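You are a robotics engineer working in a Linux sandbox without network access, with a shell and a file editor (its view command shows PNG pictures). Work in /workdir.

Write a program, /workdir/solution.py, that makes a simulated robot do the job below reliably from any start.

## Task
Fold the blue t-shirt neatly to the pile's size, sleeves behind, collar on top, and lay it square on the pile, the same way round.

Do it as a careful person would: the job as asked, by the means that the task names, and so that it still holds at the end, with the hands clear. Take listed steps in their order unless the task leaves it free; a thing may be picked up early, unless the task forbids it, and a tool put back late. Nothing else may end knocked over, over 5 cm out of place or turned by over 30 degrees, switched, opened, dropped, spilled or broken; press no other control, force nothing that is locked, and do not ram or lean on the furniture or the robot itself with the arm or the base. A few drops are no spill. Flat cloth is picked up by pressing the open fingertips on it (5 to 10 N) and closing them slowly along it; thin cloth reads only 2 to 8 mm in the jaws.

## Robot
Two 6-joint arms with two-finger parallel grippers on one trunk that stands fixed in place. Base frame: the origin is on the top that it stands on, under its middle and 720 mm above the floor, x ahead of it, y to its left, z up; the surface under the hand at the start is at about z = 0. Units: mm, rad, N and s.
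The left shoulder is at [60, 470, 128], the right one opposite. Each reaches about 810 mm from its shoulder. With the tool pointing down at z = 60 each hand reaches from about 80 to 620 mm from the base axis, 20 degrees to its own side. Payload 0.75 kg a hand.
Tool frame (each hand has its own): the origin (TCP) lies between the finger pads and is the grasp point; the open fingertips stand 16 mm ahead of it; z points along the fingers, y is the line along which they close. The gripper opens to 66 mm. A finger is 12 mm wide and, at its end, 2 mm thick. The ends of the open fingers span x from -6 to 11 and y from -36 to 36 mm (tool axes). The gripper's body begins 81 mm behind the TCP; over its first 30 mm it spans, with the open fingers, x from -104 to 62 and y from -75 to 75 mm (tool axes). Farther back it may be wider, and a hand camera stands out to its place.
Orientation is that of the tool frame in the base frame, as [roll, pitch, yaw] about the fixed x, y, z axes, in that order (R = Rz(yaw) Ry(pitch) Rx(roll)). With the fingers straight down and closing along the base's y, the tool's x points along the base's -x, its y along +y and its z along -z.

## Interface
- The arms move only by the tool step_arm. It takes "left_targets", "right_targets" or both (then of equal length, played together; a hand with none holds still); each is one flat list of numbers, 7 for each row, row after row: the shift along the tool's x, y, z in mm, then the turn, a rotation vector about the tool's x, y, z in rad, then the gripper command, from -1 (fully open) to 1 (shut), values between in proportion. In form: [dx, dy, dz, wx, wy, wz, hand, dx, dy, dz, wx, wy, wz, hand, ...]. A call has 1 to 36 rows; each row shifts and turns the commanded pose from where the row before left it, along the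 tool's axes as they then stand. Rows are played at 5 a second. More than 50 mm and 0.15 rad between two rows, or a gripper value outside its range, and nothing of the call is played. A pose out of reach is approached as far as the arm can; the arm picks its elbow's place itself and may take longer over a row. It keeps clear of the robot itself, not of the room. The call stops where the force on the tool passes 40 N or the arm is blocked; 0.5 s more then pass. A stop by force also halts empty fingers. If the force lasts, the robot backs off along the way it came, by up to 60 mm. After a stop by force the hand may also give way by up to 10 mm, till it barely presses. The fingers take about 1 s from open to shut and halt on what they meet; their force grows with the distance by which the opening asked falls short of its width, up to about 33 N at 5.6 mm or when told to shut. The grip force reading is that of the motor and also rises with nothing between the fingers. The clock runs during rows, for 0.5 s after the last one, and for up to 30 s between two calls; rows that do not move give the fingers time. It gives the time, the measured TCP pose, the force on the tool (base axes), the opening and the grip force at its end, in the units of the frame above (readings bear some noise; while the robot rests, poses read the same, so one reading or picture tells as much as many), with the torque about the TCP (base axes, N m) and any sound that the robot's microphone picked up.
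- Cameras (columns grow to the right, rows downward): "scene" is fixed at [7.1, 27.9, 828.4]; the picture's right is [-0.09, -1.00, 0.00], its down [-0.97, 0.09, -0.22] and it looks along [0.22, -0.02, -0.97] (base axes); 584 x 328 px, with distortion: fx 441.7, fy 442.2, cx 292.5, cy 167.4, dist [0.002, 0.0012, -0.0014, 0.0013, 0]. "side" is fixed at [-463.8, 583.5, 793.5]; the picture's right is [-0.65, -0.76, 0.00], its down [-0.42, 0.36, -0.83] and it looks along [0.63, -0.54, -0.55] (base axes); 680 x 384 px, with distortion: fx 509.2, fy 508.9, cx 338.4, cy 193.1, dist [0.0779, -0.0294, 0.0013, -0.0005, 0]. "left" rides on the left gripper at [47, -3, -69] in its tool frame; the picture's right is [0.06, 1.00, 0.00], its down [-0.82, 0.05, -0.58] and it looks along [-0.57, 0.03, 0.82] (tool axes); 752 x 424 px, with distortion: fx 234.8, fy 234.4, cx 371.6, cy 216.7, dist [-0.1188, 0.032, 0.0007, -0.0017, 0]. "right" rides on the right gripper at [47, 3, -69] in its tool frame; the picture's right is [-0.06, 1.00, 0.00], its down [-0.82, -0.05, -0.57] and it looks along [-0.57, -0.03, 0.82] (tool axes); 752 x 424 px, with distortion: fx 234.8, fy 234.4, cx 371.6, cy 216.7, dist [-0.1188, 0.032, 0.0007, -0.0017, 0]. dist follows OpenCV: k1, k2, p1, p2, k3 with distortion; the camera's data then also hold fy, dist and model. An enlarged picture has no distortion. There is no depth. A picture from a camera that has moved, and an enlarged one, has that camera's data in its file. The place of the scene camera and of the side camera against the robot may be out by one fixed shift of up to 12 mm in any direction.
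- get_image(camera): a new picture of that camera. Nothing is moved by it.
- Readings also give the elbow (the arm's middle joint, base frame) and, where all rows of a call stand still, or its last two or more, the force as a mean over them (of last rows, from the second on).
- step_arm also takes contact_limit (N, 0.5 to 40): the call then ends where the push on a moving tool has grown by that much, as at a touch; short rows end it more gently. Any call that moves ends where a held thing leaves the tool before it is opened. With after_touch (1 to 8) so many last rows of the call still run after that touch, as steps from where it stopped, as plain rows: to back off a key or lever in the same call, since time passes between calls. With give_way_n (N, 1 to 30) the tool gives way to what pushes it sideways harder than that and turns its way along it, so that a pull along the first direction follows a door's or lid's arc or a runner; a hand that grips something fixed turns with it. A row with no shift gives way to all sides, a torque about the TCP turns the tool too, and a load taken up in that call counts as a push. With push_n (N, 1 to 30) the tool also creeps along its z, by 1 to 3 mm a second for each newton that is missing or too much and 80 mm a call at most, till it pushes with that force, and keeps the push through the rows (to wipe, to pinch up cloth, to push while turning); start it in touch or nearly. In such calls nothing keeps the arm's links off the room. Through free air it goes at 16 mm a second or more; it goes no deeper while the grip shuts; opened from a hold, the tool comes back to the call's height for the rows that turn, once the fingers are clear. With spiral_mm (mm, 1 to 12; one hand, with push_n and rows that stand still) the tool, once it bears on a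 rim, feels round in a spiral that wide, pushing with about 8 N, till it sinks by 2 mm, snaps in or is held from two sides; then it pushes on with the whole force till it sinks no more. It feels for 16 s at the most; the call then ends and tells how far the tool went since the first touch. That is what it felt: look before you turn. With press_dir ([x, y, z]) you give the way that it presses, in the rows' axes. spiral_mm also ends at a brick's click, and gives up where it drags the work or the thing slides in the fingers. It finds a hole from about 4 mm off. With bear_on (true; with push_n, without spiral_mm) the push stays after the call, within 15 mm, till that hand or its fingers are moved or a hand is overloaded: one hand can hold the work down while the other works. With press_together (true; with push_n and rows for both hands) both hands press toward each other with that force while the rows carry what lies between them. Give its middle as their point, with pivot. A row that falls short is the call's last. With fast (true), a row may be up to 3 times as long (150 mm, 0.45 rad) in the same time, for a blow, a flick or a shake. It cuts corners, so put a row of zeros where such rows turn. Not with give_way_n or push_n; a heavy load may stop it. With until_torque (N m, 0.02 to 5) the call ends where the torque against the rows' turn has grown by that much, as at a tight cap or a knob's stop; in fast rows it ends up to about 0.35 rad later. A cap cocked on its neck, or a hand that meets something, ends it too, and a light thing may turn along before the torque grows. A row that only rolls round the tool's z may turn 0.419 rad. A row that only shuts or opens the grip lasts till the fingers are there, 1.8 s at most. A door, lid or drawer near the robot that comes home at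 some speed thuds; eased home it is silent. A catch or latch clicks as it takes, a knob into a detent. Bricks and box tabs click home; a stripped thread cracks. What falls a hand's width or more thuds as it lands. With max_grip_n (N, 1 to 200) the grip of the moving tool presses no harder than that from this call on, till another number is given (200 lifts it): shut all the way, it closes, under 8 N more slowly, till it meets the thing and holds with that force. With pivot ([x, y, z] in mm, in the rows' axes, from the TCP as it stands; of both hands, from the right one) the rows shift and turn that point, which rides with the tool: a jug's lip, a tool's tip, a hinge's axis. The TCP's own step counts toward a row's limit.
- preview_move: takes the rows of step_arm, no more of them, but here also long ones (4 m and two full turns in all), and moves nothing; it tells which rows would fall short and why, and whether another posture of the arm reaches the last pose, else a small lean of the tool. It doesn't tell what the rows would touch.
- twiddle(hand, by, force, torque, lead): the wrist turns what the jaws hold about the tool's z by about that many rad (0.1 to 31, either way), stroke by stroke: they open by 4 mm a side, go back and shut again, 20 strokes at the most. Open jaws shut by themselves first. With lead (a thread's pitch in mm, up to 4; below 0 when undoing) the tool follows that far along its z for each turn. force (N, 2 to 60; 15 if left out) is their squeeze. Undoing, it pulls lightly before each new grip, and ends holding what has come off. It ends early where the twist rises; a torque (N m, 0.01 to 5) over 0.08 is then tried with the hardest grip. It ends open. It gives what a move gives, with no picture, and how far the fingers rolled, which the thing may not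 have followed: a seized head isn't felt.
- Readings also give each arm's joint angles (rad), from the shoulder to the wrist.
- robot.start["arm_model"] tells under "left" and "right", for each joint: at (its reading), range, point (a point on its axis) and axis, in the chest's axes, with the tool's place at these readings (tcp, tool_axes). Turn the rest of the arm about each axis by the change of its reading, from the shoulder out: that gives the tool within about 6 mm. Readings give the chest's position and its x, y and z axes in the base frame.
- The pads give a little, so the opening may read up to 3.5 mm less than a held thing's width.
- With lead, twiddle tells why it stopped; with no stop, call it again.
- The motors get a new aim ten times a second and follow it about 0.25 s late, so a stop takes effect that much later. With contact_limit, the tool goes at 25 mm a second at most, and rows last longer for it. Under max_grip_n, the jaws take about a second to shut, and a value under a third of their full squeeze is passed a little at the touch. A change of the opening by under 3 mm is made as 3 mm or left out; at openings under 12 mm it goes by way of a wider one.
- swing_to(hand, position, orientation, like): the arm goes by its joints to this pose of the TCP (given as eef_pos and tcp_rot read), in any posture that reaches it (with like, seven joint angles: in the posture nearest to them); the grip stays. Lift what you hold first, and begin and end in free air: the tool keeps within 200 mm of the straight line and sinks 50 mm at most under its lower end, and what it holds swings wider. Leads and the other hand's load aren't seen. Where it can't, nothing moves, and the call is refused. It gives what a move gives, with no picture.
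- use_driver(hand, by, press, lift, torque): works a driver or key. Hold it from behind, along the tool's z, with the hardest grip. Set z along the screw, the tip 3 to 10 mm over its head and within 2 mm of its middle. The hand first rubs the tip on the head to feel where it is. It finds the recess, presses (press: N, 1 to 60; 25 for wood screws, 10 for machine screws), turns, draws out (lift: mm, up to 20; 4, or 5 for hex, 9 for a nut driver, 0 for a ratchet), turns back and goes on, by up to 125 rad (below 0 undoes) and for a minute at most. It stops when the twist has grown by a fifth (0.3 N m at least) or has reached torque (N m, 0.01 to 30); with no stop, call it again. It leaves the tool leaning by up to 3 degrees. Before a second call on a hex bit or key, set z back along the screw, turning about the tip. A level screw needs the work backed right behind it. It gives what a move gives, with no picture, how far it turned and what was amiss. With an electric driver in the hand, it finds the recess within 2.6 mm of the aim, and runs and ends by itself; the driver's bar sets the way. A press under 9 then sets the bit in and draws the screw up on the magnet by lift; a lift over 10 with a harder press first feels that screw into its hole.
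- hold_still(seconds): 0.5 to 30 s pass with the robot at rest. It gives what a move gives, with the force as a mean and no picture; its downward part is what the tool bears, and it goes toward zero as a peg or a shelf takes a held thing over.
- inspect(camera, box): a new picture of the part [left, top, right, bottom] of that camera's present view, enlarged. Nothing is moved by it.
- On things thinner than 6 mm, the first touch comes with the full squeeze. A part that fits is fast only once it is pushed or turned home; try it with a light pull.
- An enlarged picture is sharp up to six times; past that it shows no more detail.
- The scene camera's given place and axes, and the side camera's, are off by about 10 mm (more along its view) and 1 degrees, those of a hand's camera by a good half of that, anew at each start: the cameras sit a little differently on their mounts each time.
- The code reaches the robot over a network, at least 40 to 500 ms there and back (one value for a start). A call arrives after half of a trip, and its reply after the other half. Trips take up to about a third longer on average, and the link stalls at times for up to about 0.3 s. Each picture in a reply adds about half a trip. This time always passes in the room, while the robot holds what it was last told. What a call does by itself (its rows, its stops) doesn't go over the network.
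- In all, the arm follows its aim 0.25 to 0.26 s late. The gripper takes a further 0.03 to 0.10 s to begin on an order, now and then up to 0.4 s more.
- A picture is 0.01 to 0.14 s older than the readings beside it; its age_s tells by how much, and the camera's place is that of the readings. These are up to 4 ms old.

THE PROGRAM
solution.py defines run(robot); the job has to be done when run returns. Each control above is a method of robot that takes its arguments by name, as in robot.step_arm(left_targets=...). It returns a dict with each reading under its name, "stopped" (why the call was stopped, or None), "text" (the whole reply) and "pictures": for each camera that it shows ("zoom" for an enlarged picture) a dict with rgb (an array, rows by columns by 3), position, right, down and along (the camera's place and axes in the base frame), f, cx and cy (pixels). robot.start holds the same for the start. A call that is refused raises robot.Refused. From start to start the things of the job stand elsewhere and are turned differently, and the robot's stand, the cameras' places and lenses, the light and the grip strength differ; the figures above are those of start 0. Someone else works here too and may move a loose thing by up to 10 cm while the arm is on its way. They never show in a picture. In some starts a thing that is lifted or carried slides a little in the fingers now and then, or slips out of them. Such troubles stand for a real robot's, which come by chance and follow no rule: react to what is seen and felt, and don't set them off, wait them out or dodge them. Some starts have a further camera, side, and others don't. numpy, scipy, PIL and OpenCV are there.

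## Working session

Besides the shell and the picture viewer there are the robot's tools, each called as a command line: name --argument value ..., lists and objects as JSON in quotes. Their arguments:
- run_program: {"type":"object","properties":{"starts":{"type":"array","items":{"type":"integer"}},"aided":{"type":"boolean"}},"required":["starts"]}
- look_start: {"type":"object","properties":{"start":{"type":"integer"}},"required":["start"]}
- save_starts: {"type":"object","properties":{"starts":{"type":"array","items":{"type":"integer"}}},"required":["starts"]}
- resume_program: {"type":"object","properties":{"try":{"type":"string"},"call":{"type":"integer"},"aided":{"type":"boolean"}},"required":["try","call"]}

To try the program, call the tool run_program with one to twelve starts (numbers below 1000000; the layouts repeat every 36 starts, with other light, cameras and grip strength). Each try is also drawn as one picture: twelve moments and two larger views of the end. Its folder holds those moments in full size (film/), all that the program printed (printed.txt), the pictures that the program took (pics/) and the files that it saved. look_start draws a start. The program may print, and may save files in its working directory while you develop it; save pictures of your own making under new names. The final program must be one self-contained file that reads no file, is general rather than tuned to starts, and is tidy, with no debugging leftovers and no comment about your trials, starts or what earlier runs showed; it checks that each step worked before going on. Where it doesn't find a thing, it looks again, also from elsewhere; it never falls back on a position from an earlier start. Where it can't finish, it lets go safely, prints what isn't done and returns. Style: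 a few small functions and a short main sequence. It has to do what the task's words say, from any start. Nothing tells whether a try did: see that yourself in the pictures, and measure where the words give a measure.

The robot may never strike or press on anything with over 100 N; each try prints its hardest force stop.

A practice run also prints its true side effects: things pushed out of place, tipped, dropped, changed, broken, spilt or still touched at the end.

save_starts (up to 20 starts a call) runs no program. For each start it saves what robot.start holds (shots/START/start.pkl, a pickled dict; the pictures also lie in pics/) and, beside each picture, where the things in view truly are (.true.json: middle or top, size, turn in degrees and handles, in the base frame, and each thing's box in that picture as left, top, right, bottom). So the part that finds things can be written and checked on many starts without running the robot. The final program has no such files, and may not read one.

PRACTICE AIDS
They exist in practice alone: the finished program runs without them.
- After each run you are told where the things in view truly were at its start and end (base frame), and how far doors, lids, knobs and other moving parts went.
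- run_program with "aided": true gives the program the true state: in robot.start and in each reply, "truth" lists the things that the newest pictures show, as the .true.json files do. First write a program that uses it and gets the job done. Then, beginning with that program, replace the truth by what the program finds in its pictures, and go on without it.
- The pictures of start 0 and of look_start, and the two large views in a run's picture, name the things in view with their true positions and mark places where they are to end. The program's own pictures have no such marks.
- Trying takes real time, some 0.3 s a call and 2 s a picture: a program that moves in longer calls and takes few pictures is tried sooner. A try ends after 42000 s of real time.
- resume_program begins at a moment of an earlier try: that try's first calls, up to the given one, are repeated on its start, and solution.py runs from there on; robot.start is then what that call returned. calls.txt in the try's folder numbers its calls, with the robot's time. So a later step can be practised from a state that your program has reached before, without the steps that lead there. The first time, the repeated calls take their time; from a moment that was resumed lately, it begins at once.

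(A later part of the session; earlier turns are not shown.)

View /workdir/view/a.png

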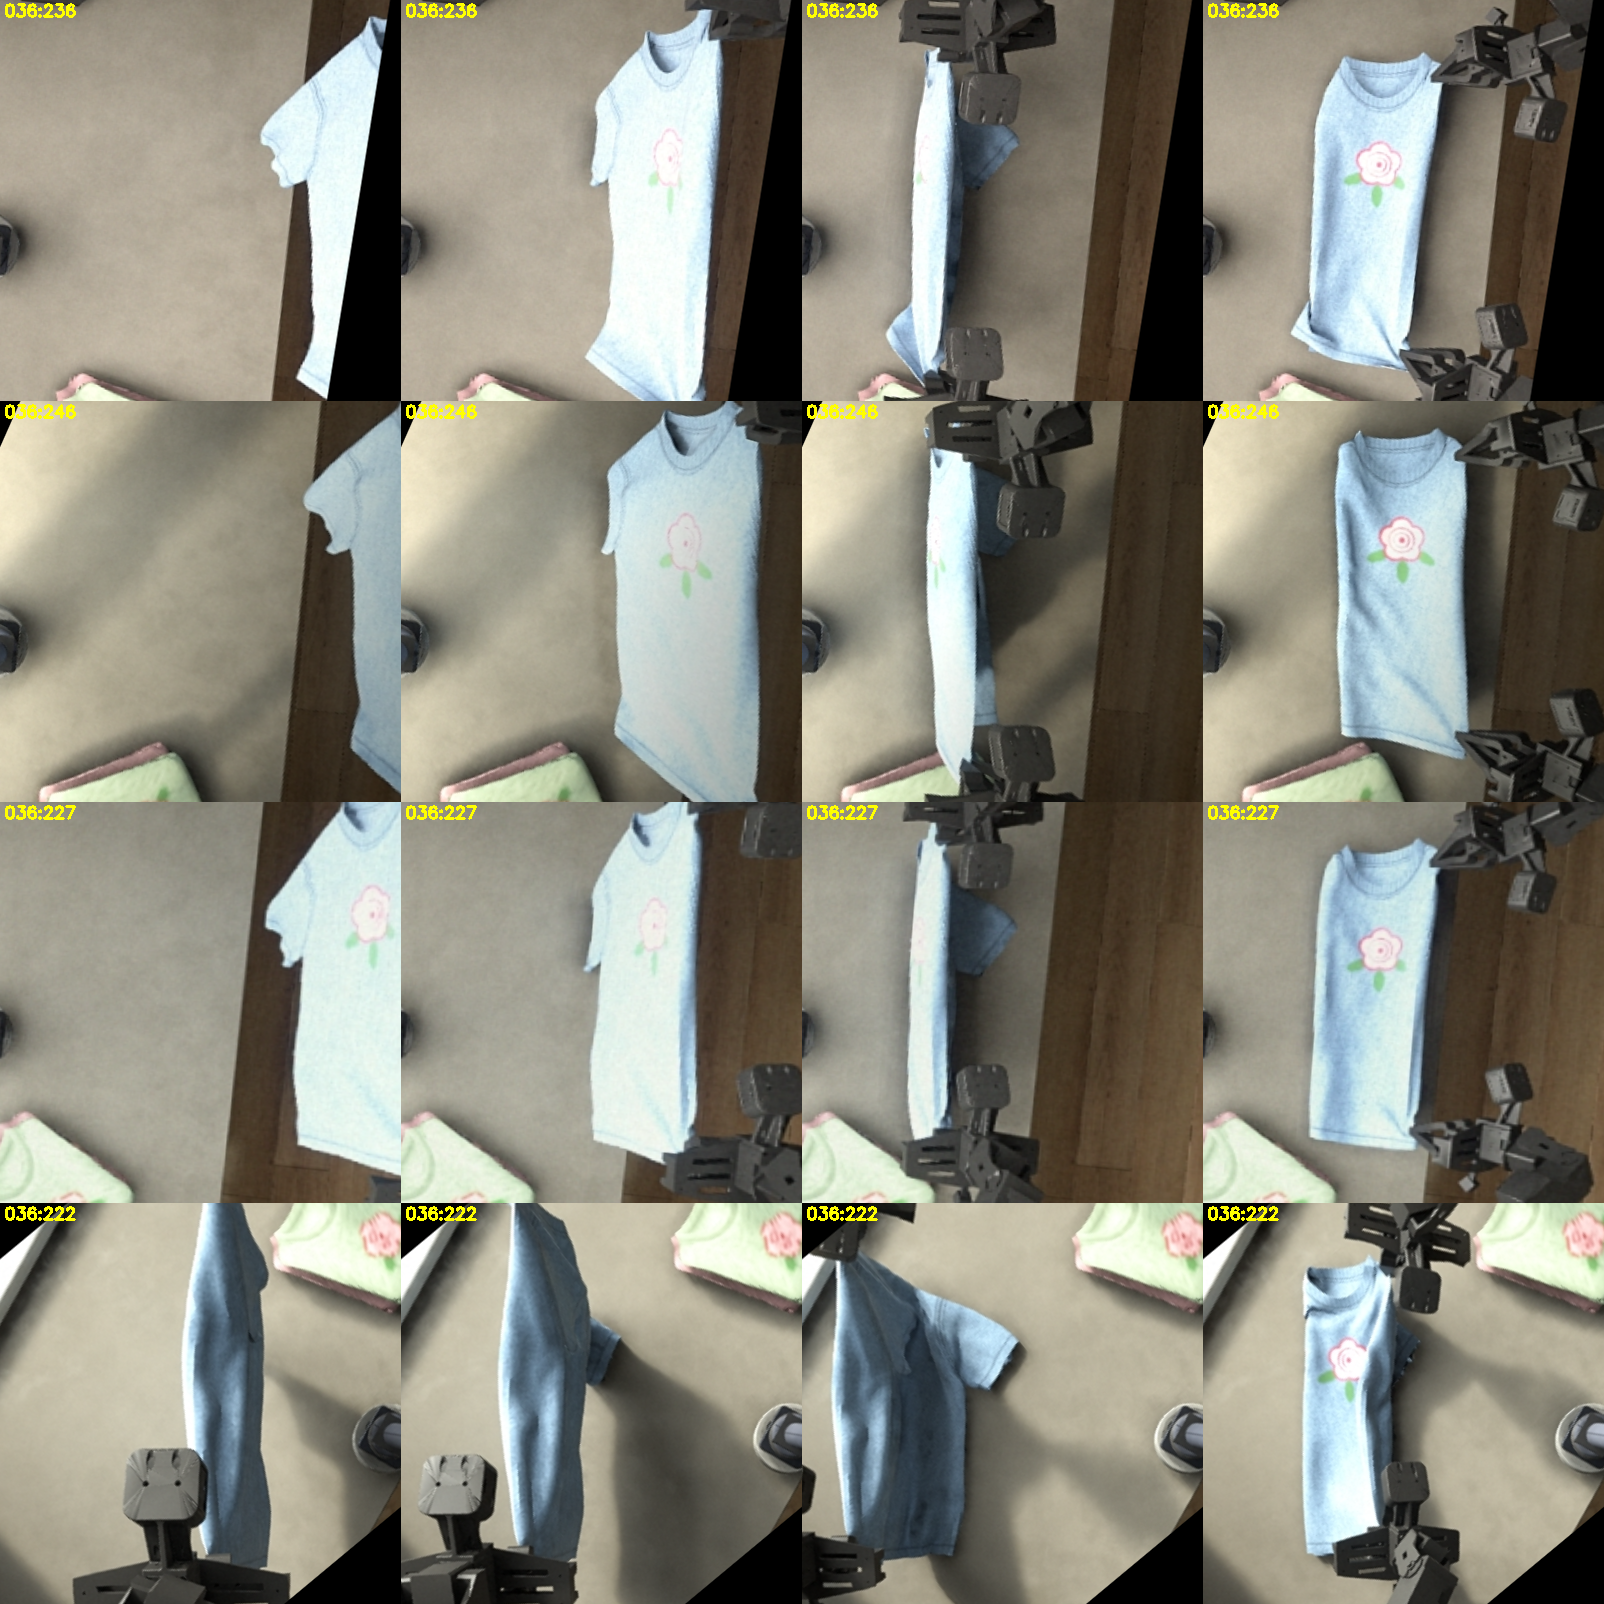

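```bash
cd /workdir/dev; cat -n core.py | sed -n 1,420p
```

```text
     1	"""Fold the crumpled blue t-shirt and lay it on the pile.
     2	
     3	The shirt is lifted by its cuffs and spread, taken again at the hem and at a shoulder, laid down
     4	to and fro so that both sides and sleeves fold behind, picked up across its middle and laid doubled
     5	on the pile. Lengths are in mm and angles in rad, in the base frame unless a Frame is named.
     6	"""
     7	from collections import namedtuple
     8	from contextlib import suppress
     9	
    10	import cv2
    11	import numpy as np
    12	from scipy.ndimage import binary_dilation, binary_erosion, binary_fill_holes
    13	from scipy.spatial.transform import Rotation
    14	
    15	HANDS = ("left", "right")
    16	SIDE = {"left": 1, "right": -1}
    17	ARM_ROOT = {hand: np.array([60.0, 470 * SIDE[hand], 128]) for hand in HANDS}
    18	REACH, TO_TIPS = 782, 12
    19	OPEN, SHUT, KEEP = 66, 0, np.nan
    20	
    21	# The spread shirt: u across from its middle, v from the collar down to the hem.
    22	HALF_SHIRT = [(0, 8), (30, 6), (53, 0), (140, 43), (247, 100), (199, 180), (157, 171), (157, 422)]
    23	SHIRT = HALF_SHIRT + [(-u, v) for u, v in HALF_SHIRT[::-1]]
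    24	STRIP_WIDTH, STRIP_LENGTH, FOLDED_LENGTH = 178, 422, 229
    25	
    26	# The crumpled shirt from above: u runs from the cuff at one end to the cuff at the other.
    27	HEAP = [(238, 22), (208, 51), (195, 46), (148, 56), (112, 73), (85, 61), (61, 70), (38, 52), (37, 13),
    28	        (25, 5), (5, 4), (-6, -18), (8, -29), (11, -38), (-7, -83), (17, -107), (44, -97), (61, -103),
    29	        (133, -69), (161, -84), (189, -60), (196, -46), (249, -22)]
    30	
    31	# A place to pinch: its point on an outline, the way that the hand faces there, the hand's lean and opening,
    32	# the part of the outline (middle, half size) by which it is found, and how far (mm, rad) it may be from a guess.
    33	Grip = namedtuple("Grip", "name outline point facing lean jaws spot size doubt z")
    34	CUFFS = (Grip("the first cuff", HEAP, (8, -14), (1, 0), 0.3, 50, (8, -14), (90, 100), (110, 0.15), 18),
    35	         Grip("the second cuff", HEAP, (230, -10), (-1, 0), 0.3, 44, (230, -10), (90, 100), (110, 0.15), 8))
    36	HEM = Grip("the hem", SHIRT, (96, 401), (0, -1), 0.25, 60, (130, 415), (85, 60), (75, 0.6), 5)
    37	SHOULDER = Grip("the shoulder", SHIRT, (96, 36), (0, 1), 0.2, 46, (62, 8), (80, 50), (36, 0.2), 6)
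    38	
    39	# The rim of the pile's top (u, v from its middle toward the collar, z); its print is a hole in the outline.
    40	HALF_RIM = [(0, 95, 30), (19, 96, 31), (37, 100, 32), (52, 104, 31), (64, 94, 33), (79, 89, 33), (90, 82, 33),
    41	            (89, 44, 37), (87, 0, 39), (85, -55, 38), (83, -92, 36), (77, -104, 33), (54, -108, 33), (0, -112, 32)]
    42	RIM = np.array(HALF_RIM + [(-u, v, z) for u, v, z in HALF_RIM[-2::-1]], float)
    43	HALF_PILE = [corner[:2] for corner in HALF_RIM] + [(0, -69), (21, -60), (30, -39), (21, -18), (0, -9)]
    44	PILE = HALF_PILE + [(-u, v) for u, v in HALF_PILE[::-1]]
    45	PILE_SIZE, RIM_LEVEL, PILE_TOP = (189, 224), 35, 42
    46	
    47	# Views of the pile for the hand beside it and for the other: distance, slant outward and sideways, turn of the hand.
    48	NEAR_VIEWS = [(340, 0, 0, 0), (200, 0, 0.2, -1.8), (200, -0.15, 0, 0), (200, 0, -0.25, 1.8), (340, 0, -0.2, 1.8)]
    49	FAR_VIEWS = [(340, 0.65, -0.3, -1.8), (340, 0.9, 0, 0), (200, 0.9, -0.3, 0), (200, 0.65, 0, 1.5), (340, 0.6, 0, 1.8)]
    50	
    51	# By how much each joint and two tilts of the tool are usually misread.
    52	USUAL_OFFSETS = np.radians([0.9, 0.25, 0.3, 2.3, 2.3, 2.5, 0.5, 0.5])
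    53	
    54	
    55	class Trouble(Exception):
    56	    """A step has not worked and the job cannot go on."""
    57	
    58	
    59	# ---------------------------------------------------------------- geometry
    60	
    61	def unit(angle):
    62	    return np.array([np.cos(angle), np.sin(angle)])
    63	
    64	
    65	def heading(vector):
    66	    return np.arctan2(vector[1], vector[0])
    67	
    68	
    69	def left_of(vector):
    70	    return np.array([-vector[1], vector[0]])
    71	
    72	
    73	def wrap(angle, around=0.0, period=2 * np.pi):
    74	    return around + (angle - around + period / 2) % period - period / 2
    75	
    76	
    77	class Frame:
    78	    """Axes on the table with v along angle; u lies to its right, or to its left if flip is -1."""
    79	
    80	    def __init__(self, origin, angle, flip=1):
    81	        self.origin, self.angle, self.flip = np.array(origin, float), angle, flip
    82	        self.v = unit(angle)
    83	        self.u = -flip * left_of(self.v)
    84	
    85	    def at(self, points):
    86	        return self.origin + np.asarray(points, float) @ [self.u, self.v]
    87	
    88	    def inside(self, xy):
    89	        return (np.asarray(xy) - self.origin) @ np.transpose([self.u, self.v])
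    90	
    91	    def pinned(self, point, xy, turn=0.0):
    92	        """This frame turned and shifted so that its own point comes to lie at xy."""
    93	        angle = self.angle + turn
    94	        return Frame(xy - Frame((0, 0), angle, self.flip).at(point), angle, self.flip)
    95	
    96	
    97	# ---------------------------------------------------------------- arms
    98	
    99	def aim(xy=(KEEP, KEEP), z=KEEP, yaw=KEEP, lean=(KEEP, KEEP), jaws=KEEP):
   100	    """A goal for one hand. It faces along yaw, closes across that, and its fingers tilt toward lean."""
   101	    return np.array([*xy, z, yaw, *lean, jaws], float)
   102	
   103	
   104	def tilt(lean):
   105	    return Rotation.from_rotvec(np.asarray(lean) @ [[0, -1, 0], [1, 0, 0]])
   106	
   107	
   108	def orientation(lean, yaw):
   109	    return tilt(lean) * Rotation.from_euler("yz", [np.pi, yaw])
   110	
   111	
   112	def posture(hand, wrists):
   113	    """For each place of the wrist: the upper arm's angle from upright and the forearm's direction."""
   114	    arm = wrists - ARM_ROOT[hand]
   115	    length, level = np.linalg.norm(arm, axis=1), np.linalg.norm(arm[:, :2], axis=1)
   116	    slope, bend = np.arctan2(level, arm[:, 2]), np.arccos(np.minimum(length / 606, 1))
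   117	    return slope - bend, np.c_[arm[:, :2] * (np.sin(slope + bend) / level)[:, None], np.cos(slope + bend)]
   118	
   119	
   120	def joints(hand, position, rotation):
   121	    """Points and axes of the arm's six joints at a tool pose, and of two tilts of the tool itself."""
   122	    root, (tool_x, tool_y, fingers) = ARM_ROOT[hand], rotation.apply(np.eye(3))
   123	    wrist, tips = position - 200 * fingers, position + 16 * fingers
   124	    forearm = posture(hand, wrist[None])[1][0]
   125	    across = (*left_of(unit(heading(wrist - root))), 0)
   126	    axes = np.array([(0, 0, 1), across, across, forearm, np.cross(forearm, fingers), fingers, tool_x, tool_y])
   127	    points = np.array([root, root, wrist - 300 * forearm, wrist, wrist, wrist, tips, tips])
   128	    return points, axes / np.linalg.norm(axes, axis=1)[:, None]
   129	
   130	
   131	def joint_angles(hand, position, rotation):
   132	    """The angles of the joints that carry weight, in the order of joints()."""
   133	    fingers = rotation.apply([0, 0, 1])
   134	    wrist = position - 200 * fingers
   135	    (upper_arm,), (forearm,) = posture(hand, wrist[None])
   136	    elbow, pitch = np.arccos(forearm[2]) - upper_arm, np.arccos(forearm @ fingers)
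   137	    return np.array([heading(wrist - ARM_ROOT[hand]), upper_arm, elbow, 0, pitch, 0, 0, 0])
   138	
   139	
   140	def trailing(angles):
   141	    """How far each joint trails its command, going back and forth; the shoulder's way back is against the load."""
   142	    reach = np.sin(angles[1]) + np.sin(angles[1] + angles[2])
   143	    return np.radians([[-0.1, -0.1 - 0.42 * reach ** 2, -0.7, 0, -0.4, 0, 0, 0], [0.1, 0.5, 0.3, 0, 0.2, 0, 0, 0]])
   144	
   145	
   146	def displaced(hand, pose, offsets):
   147	    """The tool pose that results when the joints are turned by small offsets."""
   148	    (position, rotation), (points, axes) = pose, joints(hand, *pose)
   149	    turns = axes * offsets[:, None]
   150	    return position + np.cross(turns, position - points).sum(0), Rotation.from_rotvec(turns.sum(0)) * rotation
   151	
   152	
   153	def from_pole(points):
   154	    """The distance from the axis of the camera pole, which leans back between the arms."""
   155	    return np.hypot(points[..., 0] + np.interp(points[..., 2], [55, 425], [0, 117]), points[..., 1])
   156	
   157	
   158	def strain(hand, goal, leans):
   159	    """How far each lean is from what the arm can do at a goal without meeting its own stand.
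   160	    A straight wrist, at which the arm may stall, counts a little too."""
   161	    root = ARM_ROOT[hand]
   162	    wrist, body, bulge = (goal[:3] + tilt(leans).apply((*ahead * unit(goal[3]), up))
   163	                          for ahead, up in ((0, 200), (24, 69), (37, 56)))
   164	    (upper_arm, forearm), fingers = posture(hand, wrist), (goal[:3] - wrist) / 200
   165	    straightness = (forearm * fingers).sum(1)
   166	    excess = [np.linalg.norm(wrist - root, axis=1) - 594,
   167	              300 * (upper_arm - 1.39),
   168	              200 * (np.cos(2.08) - straightness),
   169	              10 * (0.27 + fingers[:, 2] - forearm[:, 2] * straightness),
   170	              45 - ((wrist - root)[:, :2] * (1, -SIDE[hand])).max(1),
   171	              175 - np.linalg.norm(bulge - (*root[:2], 61), axis=1),
   172	              124 - from_pole(body),
   173	              86 - from_pole(wrist - forearm * np.arange(0, 200, 40)[:, None, None]).min(0)]
   174	    return np.maximum(excess, 0).sum(0)
   175	
   176	
   177	def nearest_lean(hand, goal):
   178	    """The goal's lean, or the nearest one that the arm can take; the fingers go level only if they must."""
   179	    lean = goal[4:6]
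   180	    if strain(hand, goal, lean[None])[0] > 0:
   181	        for spacing in (0.1, 0.01):
   182	            leans = lean + spacing * np.mgrid[-16:17, -16:17].reshape(2, -1).T
   183	            change, flat = np.linalg.norm(leans - goal[4:6], axis=1), np.linalg.norm(leans, axis=1) - 1.3
   184	            lean = leans[np.argmin(strain(hand, goal, leans) + change + 4 * np.maximum(flat, 0))]
   185	    return lean
   186	
   187	
   188	def into_reach(hand, xy, z):
   189	    """The least level shift that brings a place within the hand's reach."""
   190	    back, above = ARM_ROOT[hand][:2] - xy, max(z - ARM_ROOT[hand][2], 112)
   191	    return back * max(0, 1 - np.sqrt(REACH ** 2 - above ** 2) / np.linalg.norm(back))
   192	
   193	
   194	def tool_pose(hand, goal):
   195	    return goal[:3], orientation(nearest_lean(hand, goal), goal[3])
   196	
   197	
   198	def levelled(hand, goal):
   199	    """The goal turned so that the hand faces the way it has to lean, which keeps both fingertips level."""
   200	    lean = nearest_lean(hand, goal)
   201	    return aim(goal[:2], goal[2], heading(lean), lean, goal[6])
   202	
   203	
   204	class Arms:
   205	    """Moves the hands through goals. Readings and commands differ from the real poses by the joints' offsets."""
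   206	
   207	    def __init__(self, robot):
   208	        self.robot, self.readings = robot, robot.start
   209	        self.goal, self.sent, self.angles, self.lead = {}, {}, {}, {}
   210	        self.offsets, self.mounts = {hand: np.zeros(8) for hand in HANDS}, {hand: [] for hand in HANDS}
   211	        for hand in HANDS:
   212	            self.take_measured(hand, self.opening(hand))
   213	
   214	    def read_pose(self, hand):
   215	        return np.array(self.readings[hand + "_eef_pos"]), Rotation.from_euler("xyz", self.readings[hand + "_tcp_rot"])
   216	
   217	    def pose(self, hand):
   218	        return displaced(hand, self.read_pose(hand), self.offsets[hand])
   219	
   220	    def opening(self, hand):
   221	        return self.readings[hand + "_gripper_width"]
   222	
   223	    def holds(self, hand):
   224	        return 1 < self.opening(hand) < 15
   225	
   226	    def take_measured(self, hand, jaws):
   227	        self.sent[hand], (position, rotation) = self.read_pose(hand), self.pose(hand)
   228	        self.angles[hand], self.lead[hand] = joint_angles(hand, position, rotation), np.zeros(8)
   229	        fingers = rotation.apply([0, 0, 1])
   230	        lean = unit(heading(fingers)) * np.arccos(np.clip(-fingers[2], -1, 1))
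   231	        yaw = heading((tilt(lean).inv() * rotation).apply([-1, 0, 0]))
   232	        self.goal[hand] = aim(position[:2], position[2], wrap(yaw, heading(position - ARM_ROOT[hand])), lean, jaws)
   233	
   234	    def command(self, hand, goal):
   235	        """The pose to send for a goal: it allows for the offsets and leads each joint the way that it moves."""
   236	        pose = tool_pose(hand, goal)
   237	        angles = joint_angles(hand, *pose)
   238	        self.lead[hand] = np.clip(self.lead[hand] + 4 * wrap(angles - self.angles[hand]), *trailing(angles))
   239	        self.angles[hand] = angles
   240	        return displaced(hand, pose, self.lead[hand] - self.offsets[hand])
   241	
   242	    def true_up(self, hand):
   243	        """Make the next move good what the hand has sagged; in height alone if the cloth may be pulling at it."""
   244	        position, rotation = displaced(hand, self.read_pose(hand), self.lead[hand])
   245	        if self.goal[hand][6] == SHUT:
   246	            position[:2], rotation = self.sent[hand][0][:2], self.sent[hand][1]
   247	        self.sent[hand] = position, rotation
   248	
   249	    def true_up_together(self):
   250	        """Make the next move good what both hands have trailed, except along the cloth that they hold between them."""
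   251	        gaps = {hand: displaced(hand, self.read_pose(hand), self.lead[hand])[0] - self.sent[hand][0] for hand in HANDS}
   252	        between = self.sent["left"][0] - self.sent["right"][0]
   253	        pull = between * (between @ (gaps["left"] - gaps["right"])) / (2 * between @ between)
   254	        for hand in HANDS:
   255	            self.sent[hand] = self.sent[hand][0] + gaps[hand] - SIDE[hand] * pull, self.sent[hand][1]
   256	
   257	    def plan(self, leg, hands, step):
   258	        """Rows that lead the hands to the goals of one leg, each with the pose where it ends."""
   259	        start = dict(self.goal)
   260	        for hand in set(hands) & set(leg):
   261	            goal = self.goal[hand] = np.where(np.isnan(leg[hand]), start[hand], leg[hand])
   262	            goal[:2] += into_reach(hand, goal[:2], goal[2])
   263	            goal[3] = wrap(goal[3], heading(goal[:2] - ARM_ROOT[hand][:2]))
   264	        ways = {hand: self.goal[hand] - start[hand] for hand in hands}
   265	        count = max(max(np.linalg.norm(way[:3]) / leg.get("step", step), np.linalg.norm(way[3:6]) / 0.13)
   266	                    for way in ways.values())
   267	        for share in np.linspace(0, 1, max(int(np.ceil(count)), leg.get("rows", 1)) + 1)[1:]:
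   268	            poses = {hand: self.command(hand, start[hand] + ways[hand] * share) for hand in hands}
   269	            steps = {hand: (position - self.sent[hand][0], (self.sent[hand][1].inv() * rotation).as_rotvec())
   270	                     for hand, (position, rotation) in poses.items()}
   271	            parts = 1 + int(max(max(np.linalg.norm(shift) / 49.5, np.linalg.norm(turn) / 0.149)
   272	                                for shift, turn in steps.values()))
   273	            for _ in range(parts):
   274	                row = {}
   275	                for hand, (shift, turn) in steps.items():
   276	                    position, rotation = self.sent[hand]
   277	                    row[hand] = [*rotation.inv().apply(shift / parts), *turn / parts,
   278	                                 np.clip(1 - self.goal[hand][6] / 33, -1, 1)]
   279	                    self.sent[hand] = position + shift / parts, rotation * Rotation.from_rotvec(turn / parts)
   280	                yield row, dict(self.sent)
   281	
   282	    def move(self, *legs, step=45, **options):
   283	        """Play legs like {hand: aim(...)}; a leg may also name its "step" in mm or its least number of "rows"."""
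   284	        hands = [hand for hand in HANDS if any(hand in leg for leg in legs)]
   285	        rows = [row for leg in legs for row in self.plan(leg, hands, step)]
   286	        for first in range(0, len(rows), 36):
   287	            batch = rows[first:first + 36]
   288	            targets = {hand + "_targets": [float(x) for row, _ in batch for x in row[hand]] for hand in hands}
   289	            self.readings = self.robot.step_arm(**targets, **options)
   290	            short = max(np.linalg.norm(self.read_pose(hand)[0] - batch[-1][1][hand][0]) for hand in hands) > 55
   291	            if self.readings["stopped"] or short:
   292	                for hand in hands:
   293	                    self.take_measured(hand, self.goal[hand][6])
   294	                raise Trouble(self.readings["stopped"] or "an arm fell short of its goal")
   295	        for hand in hands:
   296	            self.true_up(hand)
   297	
   298	    def set_jaws(self, openings, **options):
   299	        """Move the fingers in a row of their own, which lasts till they are there."""
   300	        still = {hand: aim() for hand in openings}
   301	        self.move(still, {hand: aim(jaws=jaws) for hand, jaws in openings.items()}, **options)
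   302	
   303	    def rise(self, hands, z):
   304	        low = [hand for hand in hands if self.goal[hand][2] < z]
   305	        if low:
   306	            self.move({hand: aim(z=z) for hand in low})
   307	
   308	    def park(self, hands=HANDS):
   309	        self.rise(hands, 170)
   310	        self.move({hand: aim((215, 370 * SIDE[hand]), 320, -SIDE[hand] * np.pi / 2, (0, -0.22 * SIDE[hand]), OPEN)
   311	                   for hand in hands})
   312	
   313	    def let_go(self, hands, away=(0, 0)):
   314	        """Open a little, so that the fingers do not spread the cloth, and draw them out of it."""
   315	        goals = {hand: self.goal[hand] for hand in hands}
   316	        self.set_jaws(dict.fromkeys(hands, 30))
   317	        self.move(dict({hand: aim(goal[:2] + away, goal[2] + 45) for hand, goal in goals.items()}, step=25),
   318	                  {hand: aim(z=max(130, goal[2] + 60)) for hand, goal in goals.items()})
   319	
   320	    def put_down(self):
   321	        holding = [hand for hand in HANDS if self.goal[hand][6] == SHUT]
   322	        if holding:
   323	            with suppress(Trouble):
   324	                self.move({hand: aim(z=min(self.goal[hand][2], 90)) for hand in holding}, step=30)
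   325	            self.let_go(holding)
   326	
   327	    def press_and_shut(self, hands, force):
   328	        """Press the open fingertips down and shut them, a second time if the squeeze has stayed weak."""
   329	        down = np.mean([self.pose(hand)[1].inv().apply([0, 0, -1]) for hand in hands], 0)
   330	        self.move(dict({hand: aim() for hand in hands}, rows=7), {hand: aim(jaws=SHUT) for hand in hands},
   331	                  push_n=force, press_dir=(down / np.linalg.norm(down)).tolist(), max_grip_n=25)
   332	        for hand in hands:
   333	            self.goal[hand][2] = self.pose(hand)[0][2]
   334	        weak = [hand for hand in hands if self.readings[hand + "_grip_force"] < 15]
   335	        if weak:
   336	            self.set_jaws(dict.fromkeys(weak, SHUT), max_grip_n=18)
   337	
   338	    def pinch(self, goals, what, thickness=1, force=7, farther=3):
   339	        """Pinch up the cloth under the goals. A grip thinner than thickness is spread out again and tried harder."""
   340	        goals = {hand: levelled(hand, goal) for hand, goal in goals.items()}
   341	        for attempt in range(4):
   342	            self.move(dict(goals, rows=3), step=25)
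   343	            self.move({hand: aim(goal[:2] + unit(goal[3]) * farther * attempt) for hand, goal in goals.items()},
   344	                      {hand: aim(z=23) for hand in goals}, step=10)
   345	            self.press_and_shut(goals, force + 2 * attempt)
   346	            goals = {hand: goal for hand, goal in goals.items()
   347	                     if not self.holds(hand) or (self.opening(hand) < thickness and attempt < 2)}
   348	            if not goals:
   349	                return
   350	            self.set_jaws({hand: goal[6] for hand, goal in goals.items()})
   351	        raise Trouble("the fingers got no hold of " + what)
   352	
   353	    def carry(self, *legs, step=45):
   354	        """Move, and check that every hand that held the shirt still does."""
   355	        holding = [hand for hand in HANDS if self.goal[hand][6] == SHUT]
   356	        self.move(*legs, step=step)
   357	        if not all(self.holds(hand) for hand in holding):
   358	            raise Trouble("the shirt slipped out of the fingers")
   359	
   360	
   361	# ---------------------------------------------------------------- seeing
   362	
   363	def project(camera, points):
   364	    rays = np.asarray(points, float) - camera["position"]
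   365	    depth = np.maximum(rays @ camera["along"], 1e-3)
   366	    x, y = rays @ camera["right"] / depth, rays @ camera["down"] / depth
   367	    k1, k2, p1, p2 = camera["dist"][:4]
   368	    r2 = np.minimum(x * x + y * y, 9)
   369	    gain = 1 + k1 * r2 + k2 * r2 * r2
   370	    return np.stack([camera["f"] * (x * gain + 2 * p1 * x * y + p2 * (r2 + 2 * x * x)) + camera["cx"],
   371	                     camera["fy"] * (y * gain + p1 * (r2 + 2 * y * y) + 2 * p2 * x * y) + camera["cy"]], -1)
   372	
   373	
   374	def blue(view):
   375	    """+1 on the shirt and -1 off it, with the table as the measure of grey. Glare goes with what it blends into."""
   376	    r, g, b = np.log(view.rgb + 12).transpose(2, 0, 1)
   377	    b, g, white = b - r, g - r, view.rgb.min(2)
   378	    glare = white > 0.8 * np.percentile(white, 99.9)
   379	    table = (np.abs(b + 0.12) < 0.24) & (np.abs(g - 0.42 * b) < 0.08) & (white > 50) & ~glare
   380	    if table.any():
   381	        b, g = b - np.percentile(b[table], 35), g - np.percentile(g[table], 35)
   382	    shirt = binary_erosion((b > 0.33) & (g > 0.12) & (b > g), iterations=2)
   383	    other = ~binary_fill_holes(binary_dilation(glare | ((b > 0.22) & (g > 0.06) & (b > g))))
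   384	    return np.where(cv2.watershed(np.uint8(view.rgb), np.int32(shirt + 2 * other)) == 1, 1, -1)
   385	
   386	
   387	def pale(view):
   388	    """Up to +1 where it is lighter and greener than round about, like the pile's top, and down to -1."""
   389	    rgb = cv2.blur(view.rgb, (3, 3))
   390	    light = np.log((rgb.min(2) + 20) / (265 - rgb.min(2))) + rgb @ np.float32([-1, 2, -1]) / 50
   391	    around = np.ones([int(56 * view.camera["f"] / (view.camera["position"][2] - view.z)) | 1] * 2)
   392	    high = cv2.dilate(np.where(view.clear, light, -9), around)
   393	    low = cv2.erode(np.where(view.clear, light, 9), around)
   394	    return np.clip(2 * (2 * light - high - low) / (np.abs(high - low) + 0.5), -1, 1)
   395	
   396	
   397	def fingertips(pose, opening):
   398	    return pose[0] + pose[1].apply([(6, side * opening / 2, 16) for side in (-1, 1)])
   399	
   400	
   401	def mount_error(camera, pose, opening):
   402	    """How far a hand's camera sits from its given place, judged by where it sees the dark fingertips; [] if unclear."""
   403	    tips = fingertips(pose, opening)
   404	    grey, expected, offsets = np.log(camera["rgb"].mean(2, dtype=np.float32) + 20), project(camera, tips), []
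   405	    for side, tip in zip((-1, 1), expected):
   406	        wedge = np.ones((61, 61), np.float32)
   407	        cv2.fillPoly(wedge, [np.array([(0, 0), (60, 30), (60, 70), (18, 70), (-4, 16)]) * (side, 1) + (30, 20)], 0)
   408	        around = cv2.getRectSubPix(grey, (121, 121), (tip[0], tip[1] + 10))
   409	        _, score, _, at = cv2.minMaxLoc(cv2.matchTemplate(around, wedge, cv2.TM_CCOEFF_NORMED))
   410	        if score < 0.72:
   411	            return []
   412	        offsets += [at[0] - 30, at[1] - 30]
   413	    slopes = [(project(camera, tips - axis) - expected).ravel() for axis in pose[1].apply(np.eye(3))]
   414	    return [np.linalg.lstsq(np.transpose(slopes), offsets, rcond=None)[0]]
   415	
   416	
   417	class View:
   418	    """A new picture, read on a level plane: +1 on the colour sought, -1 off it, 0 where it does not tell."""
   419	
   420	    def __init__(self, arms, name, colour, z):
```

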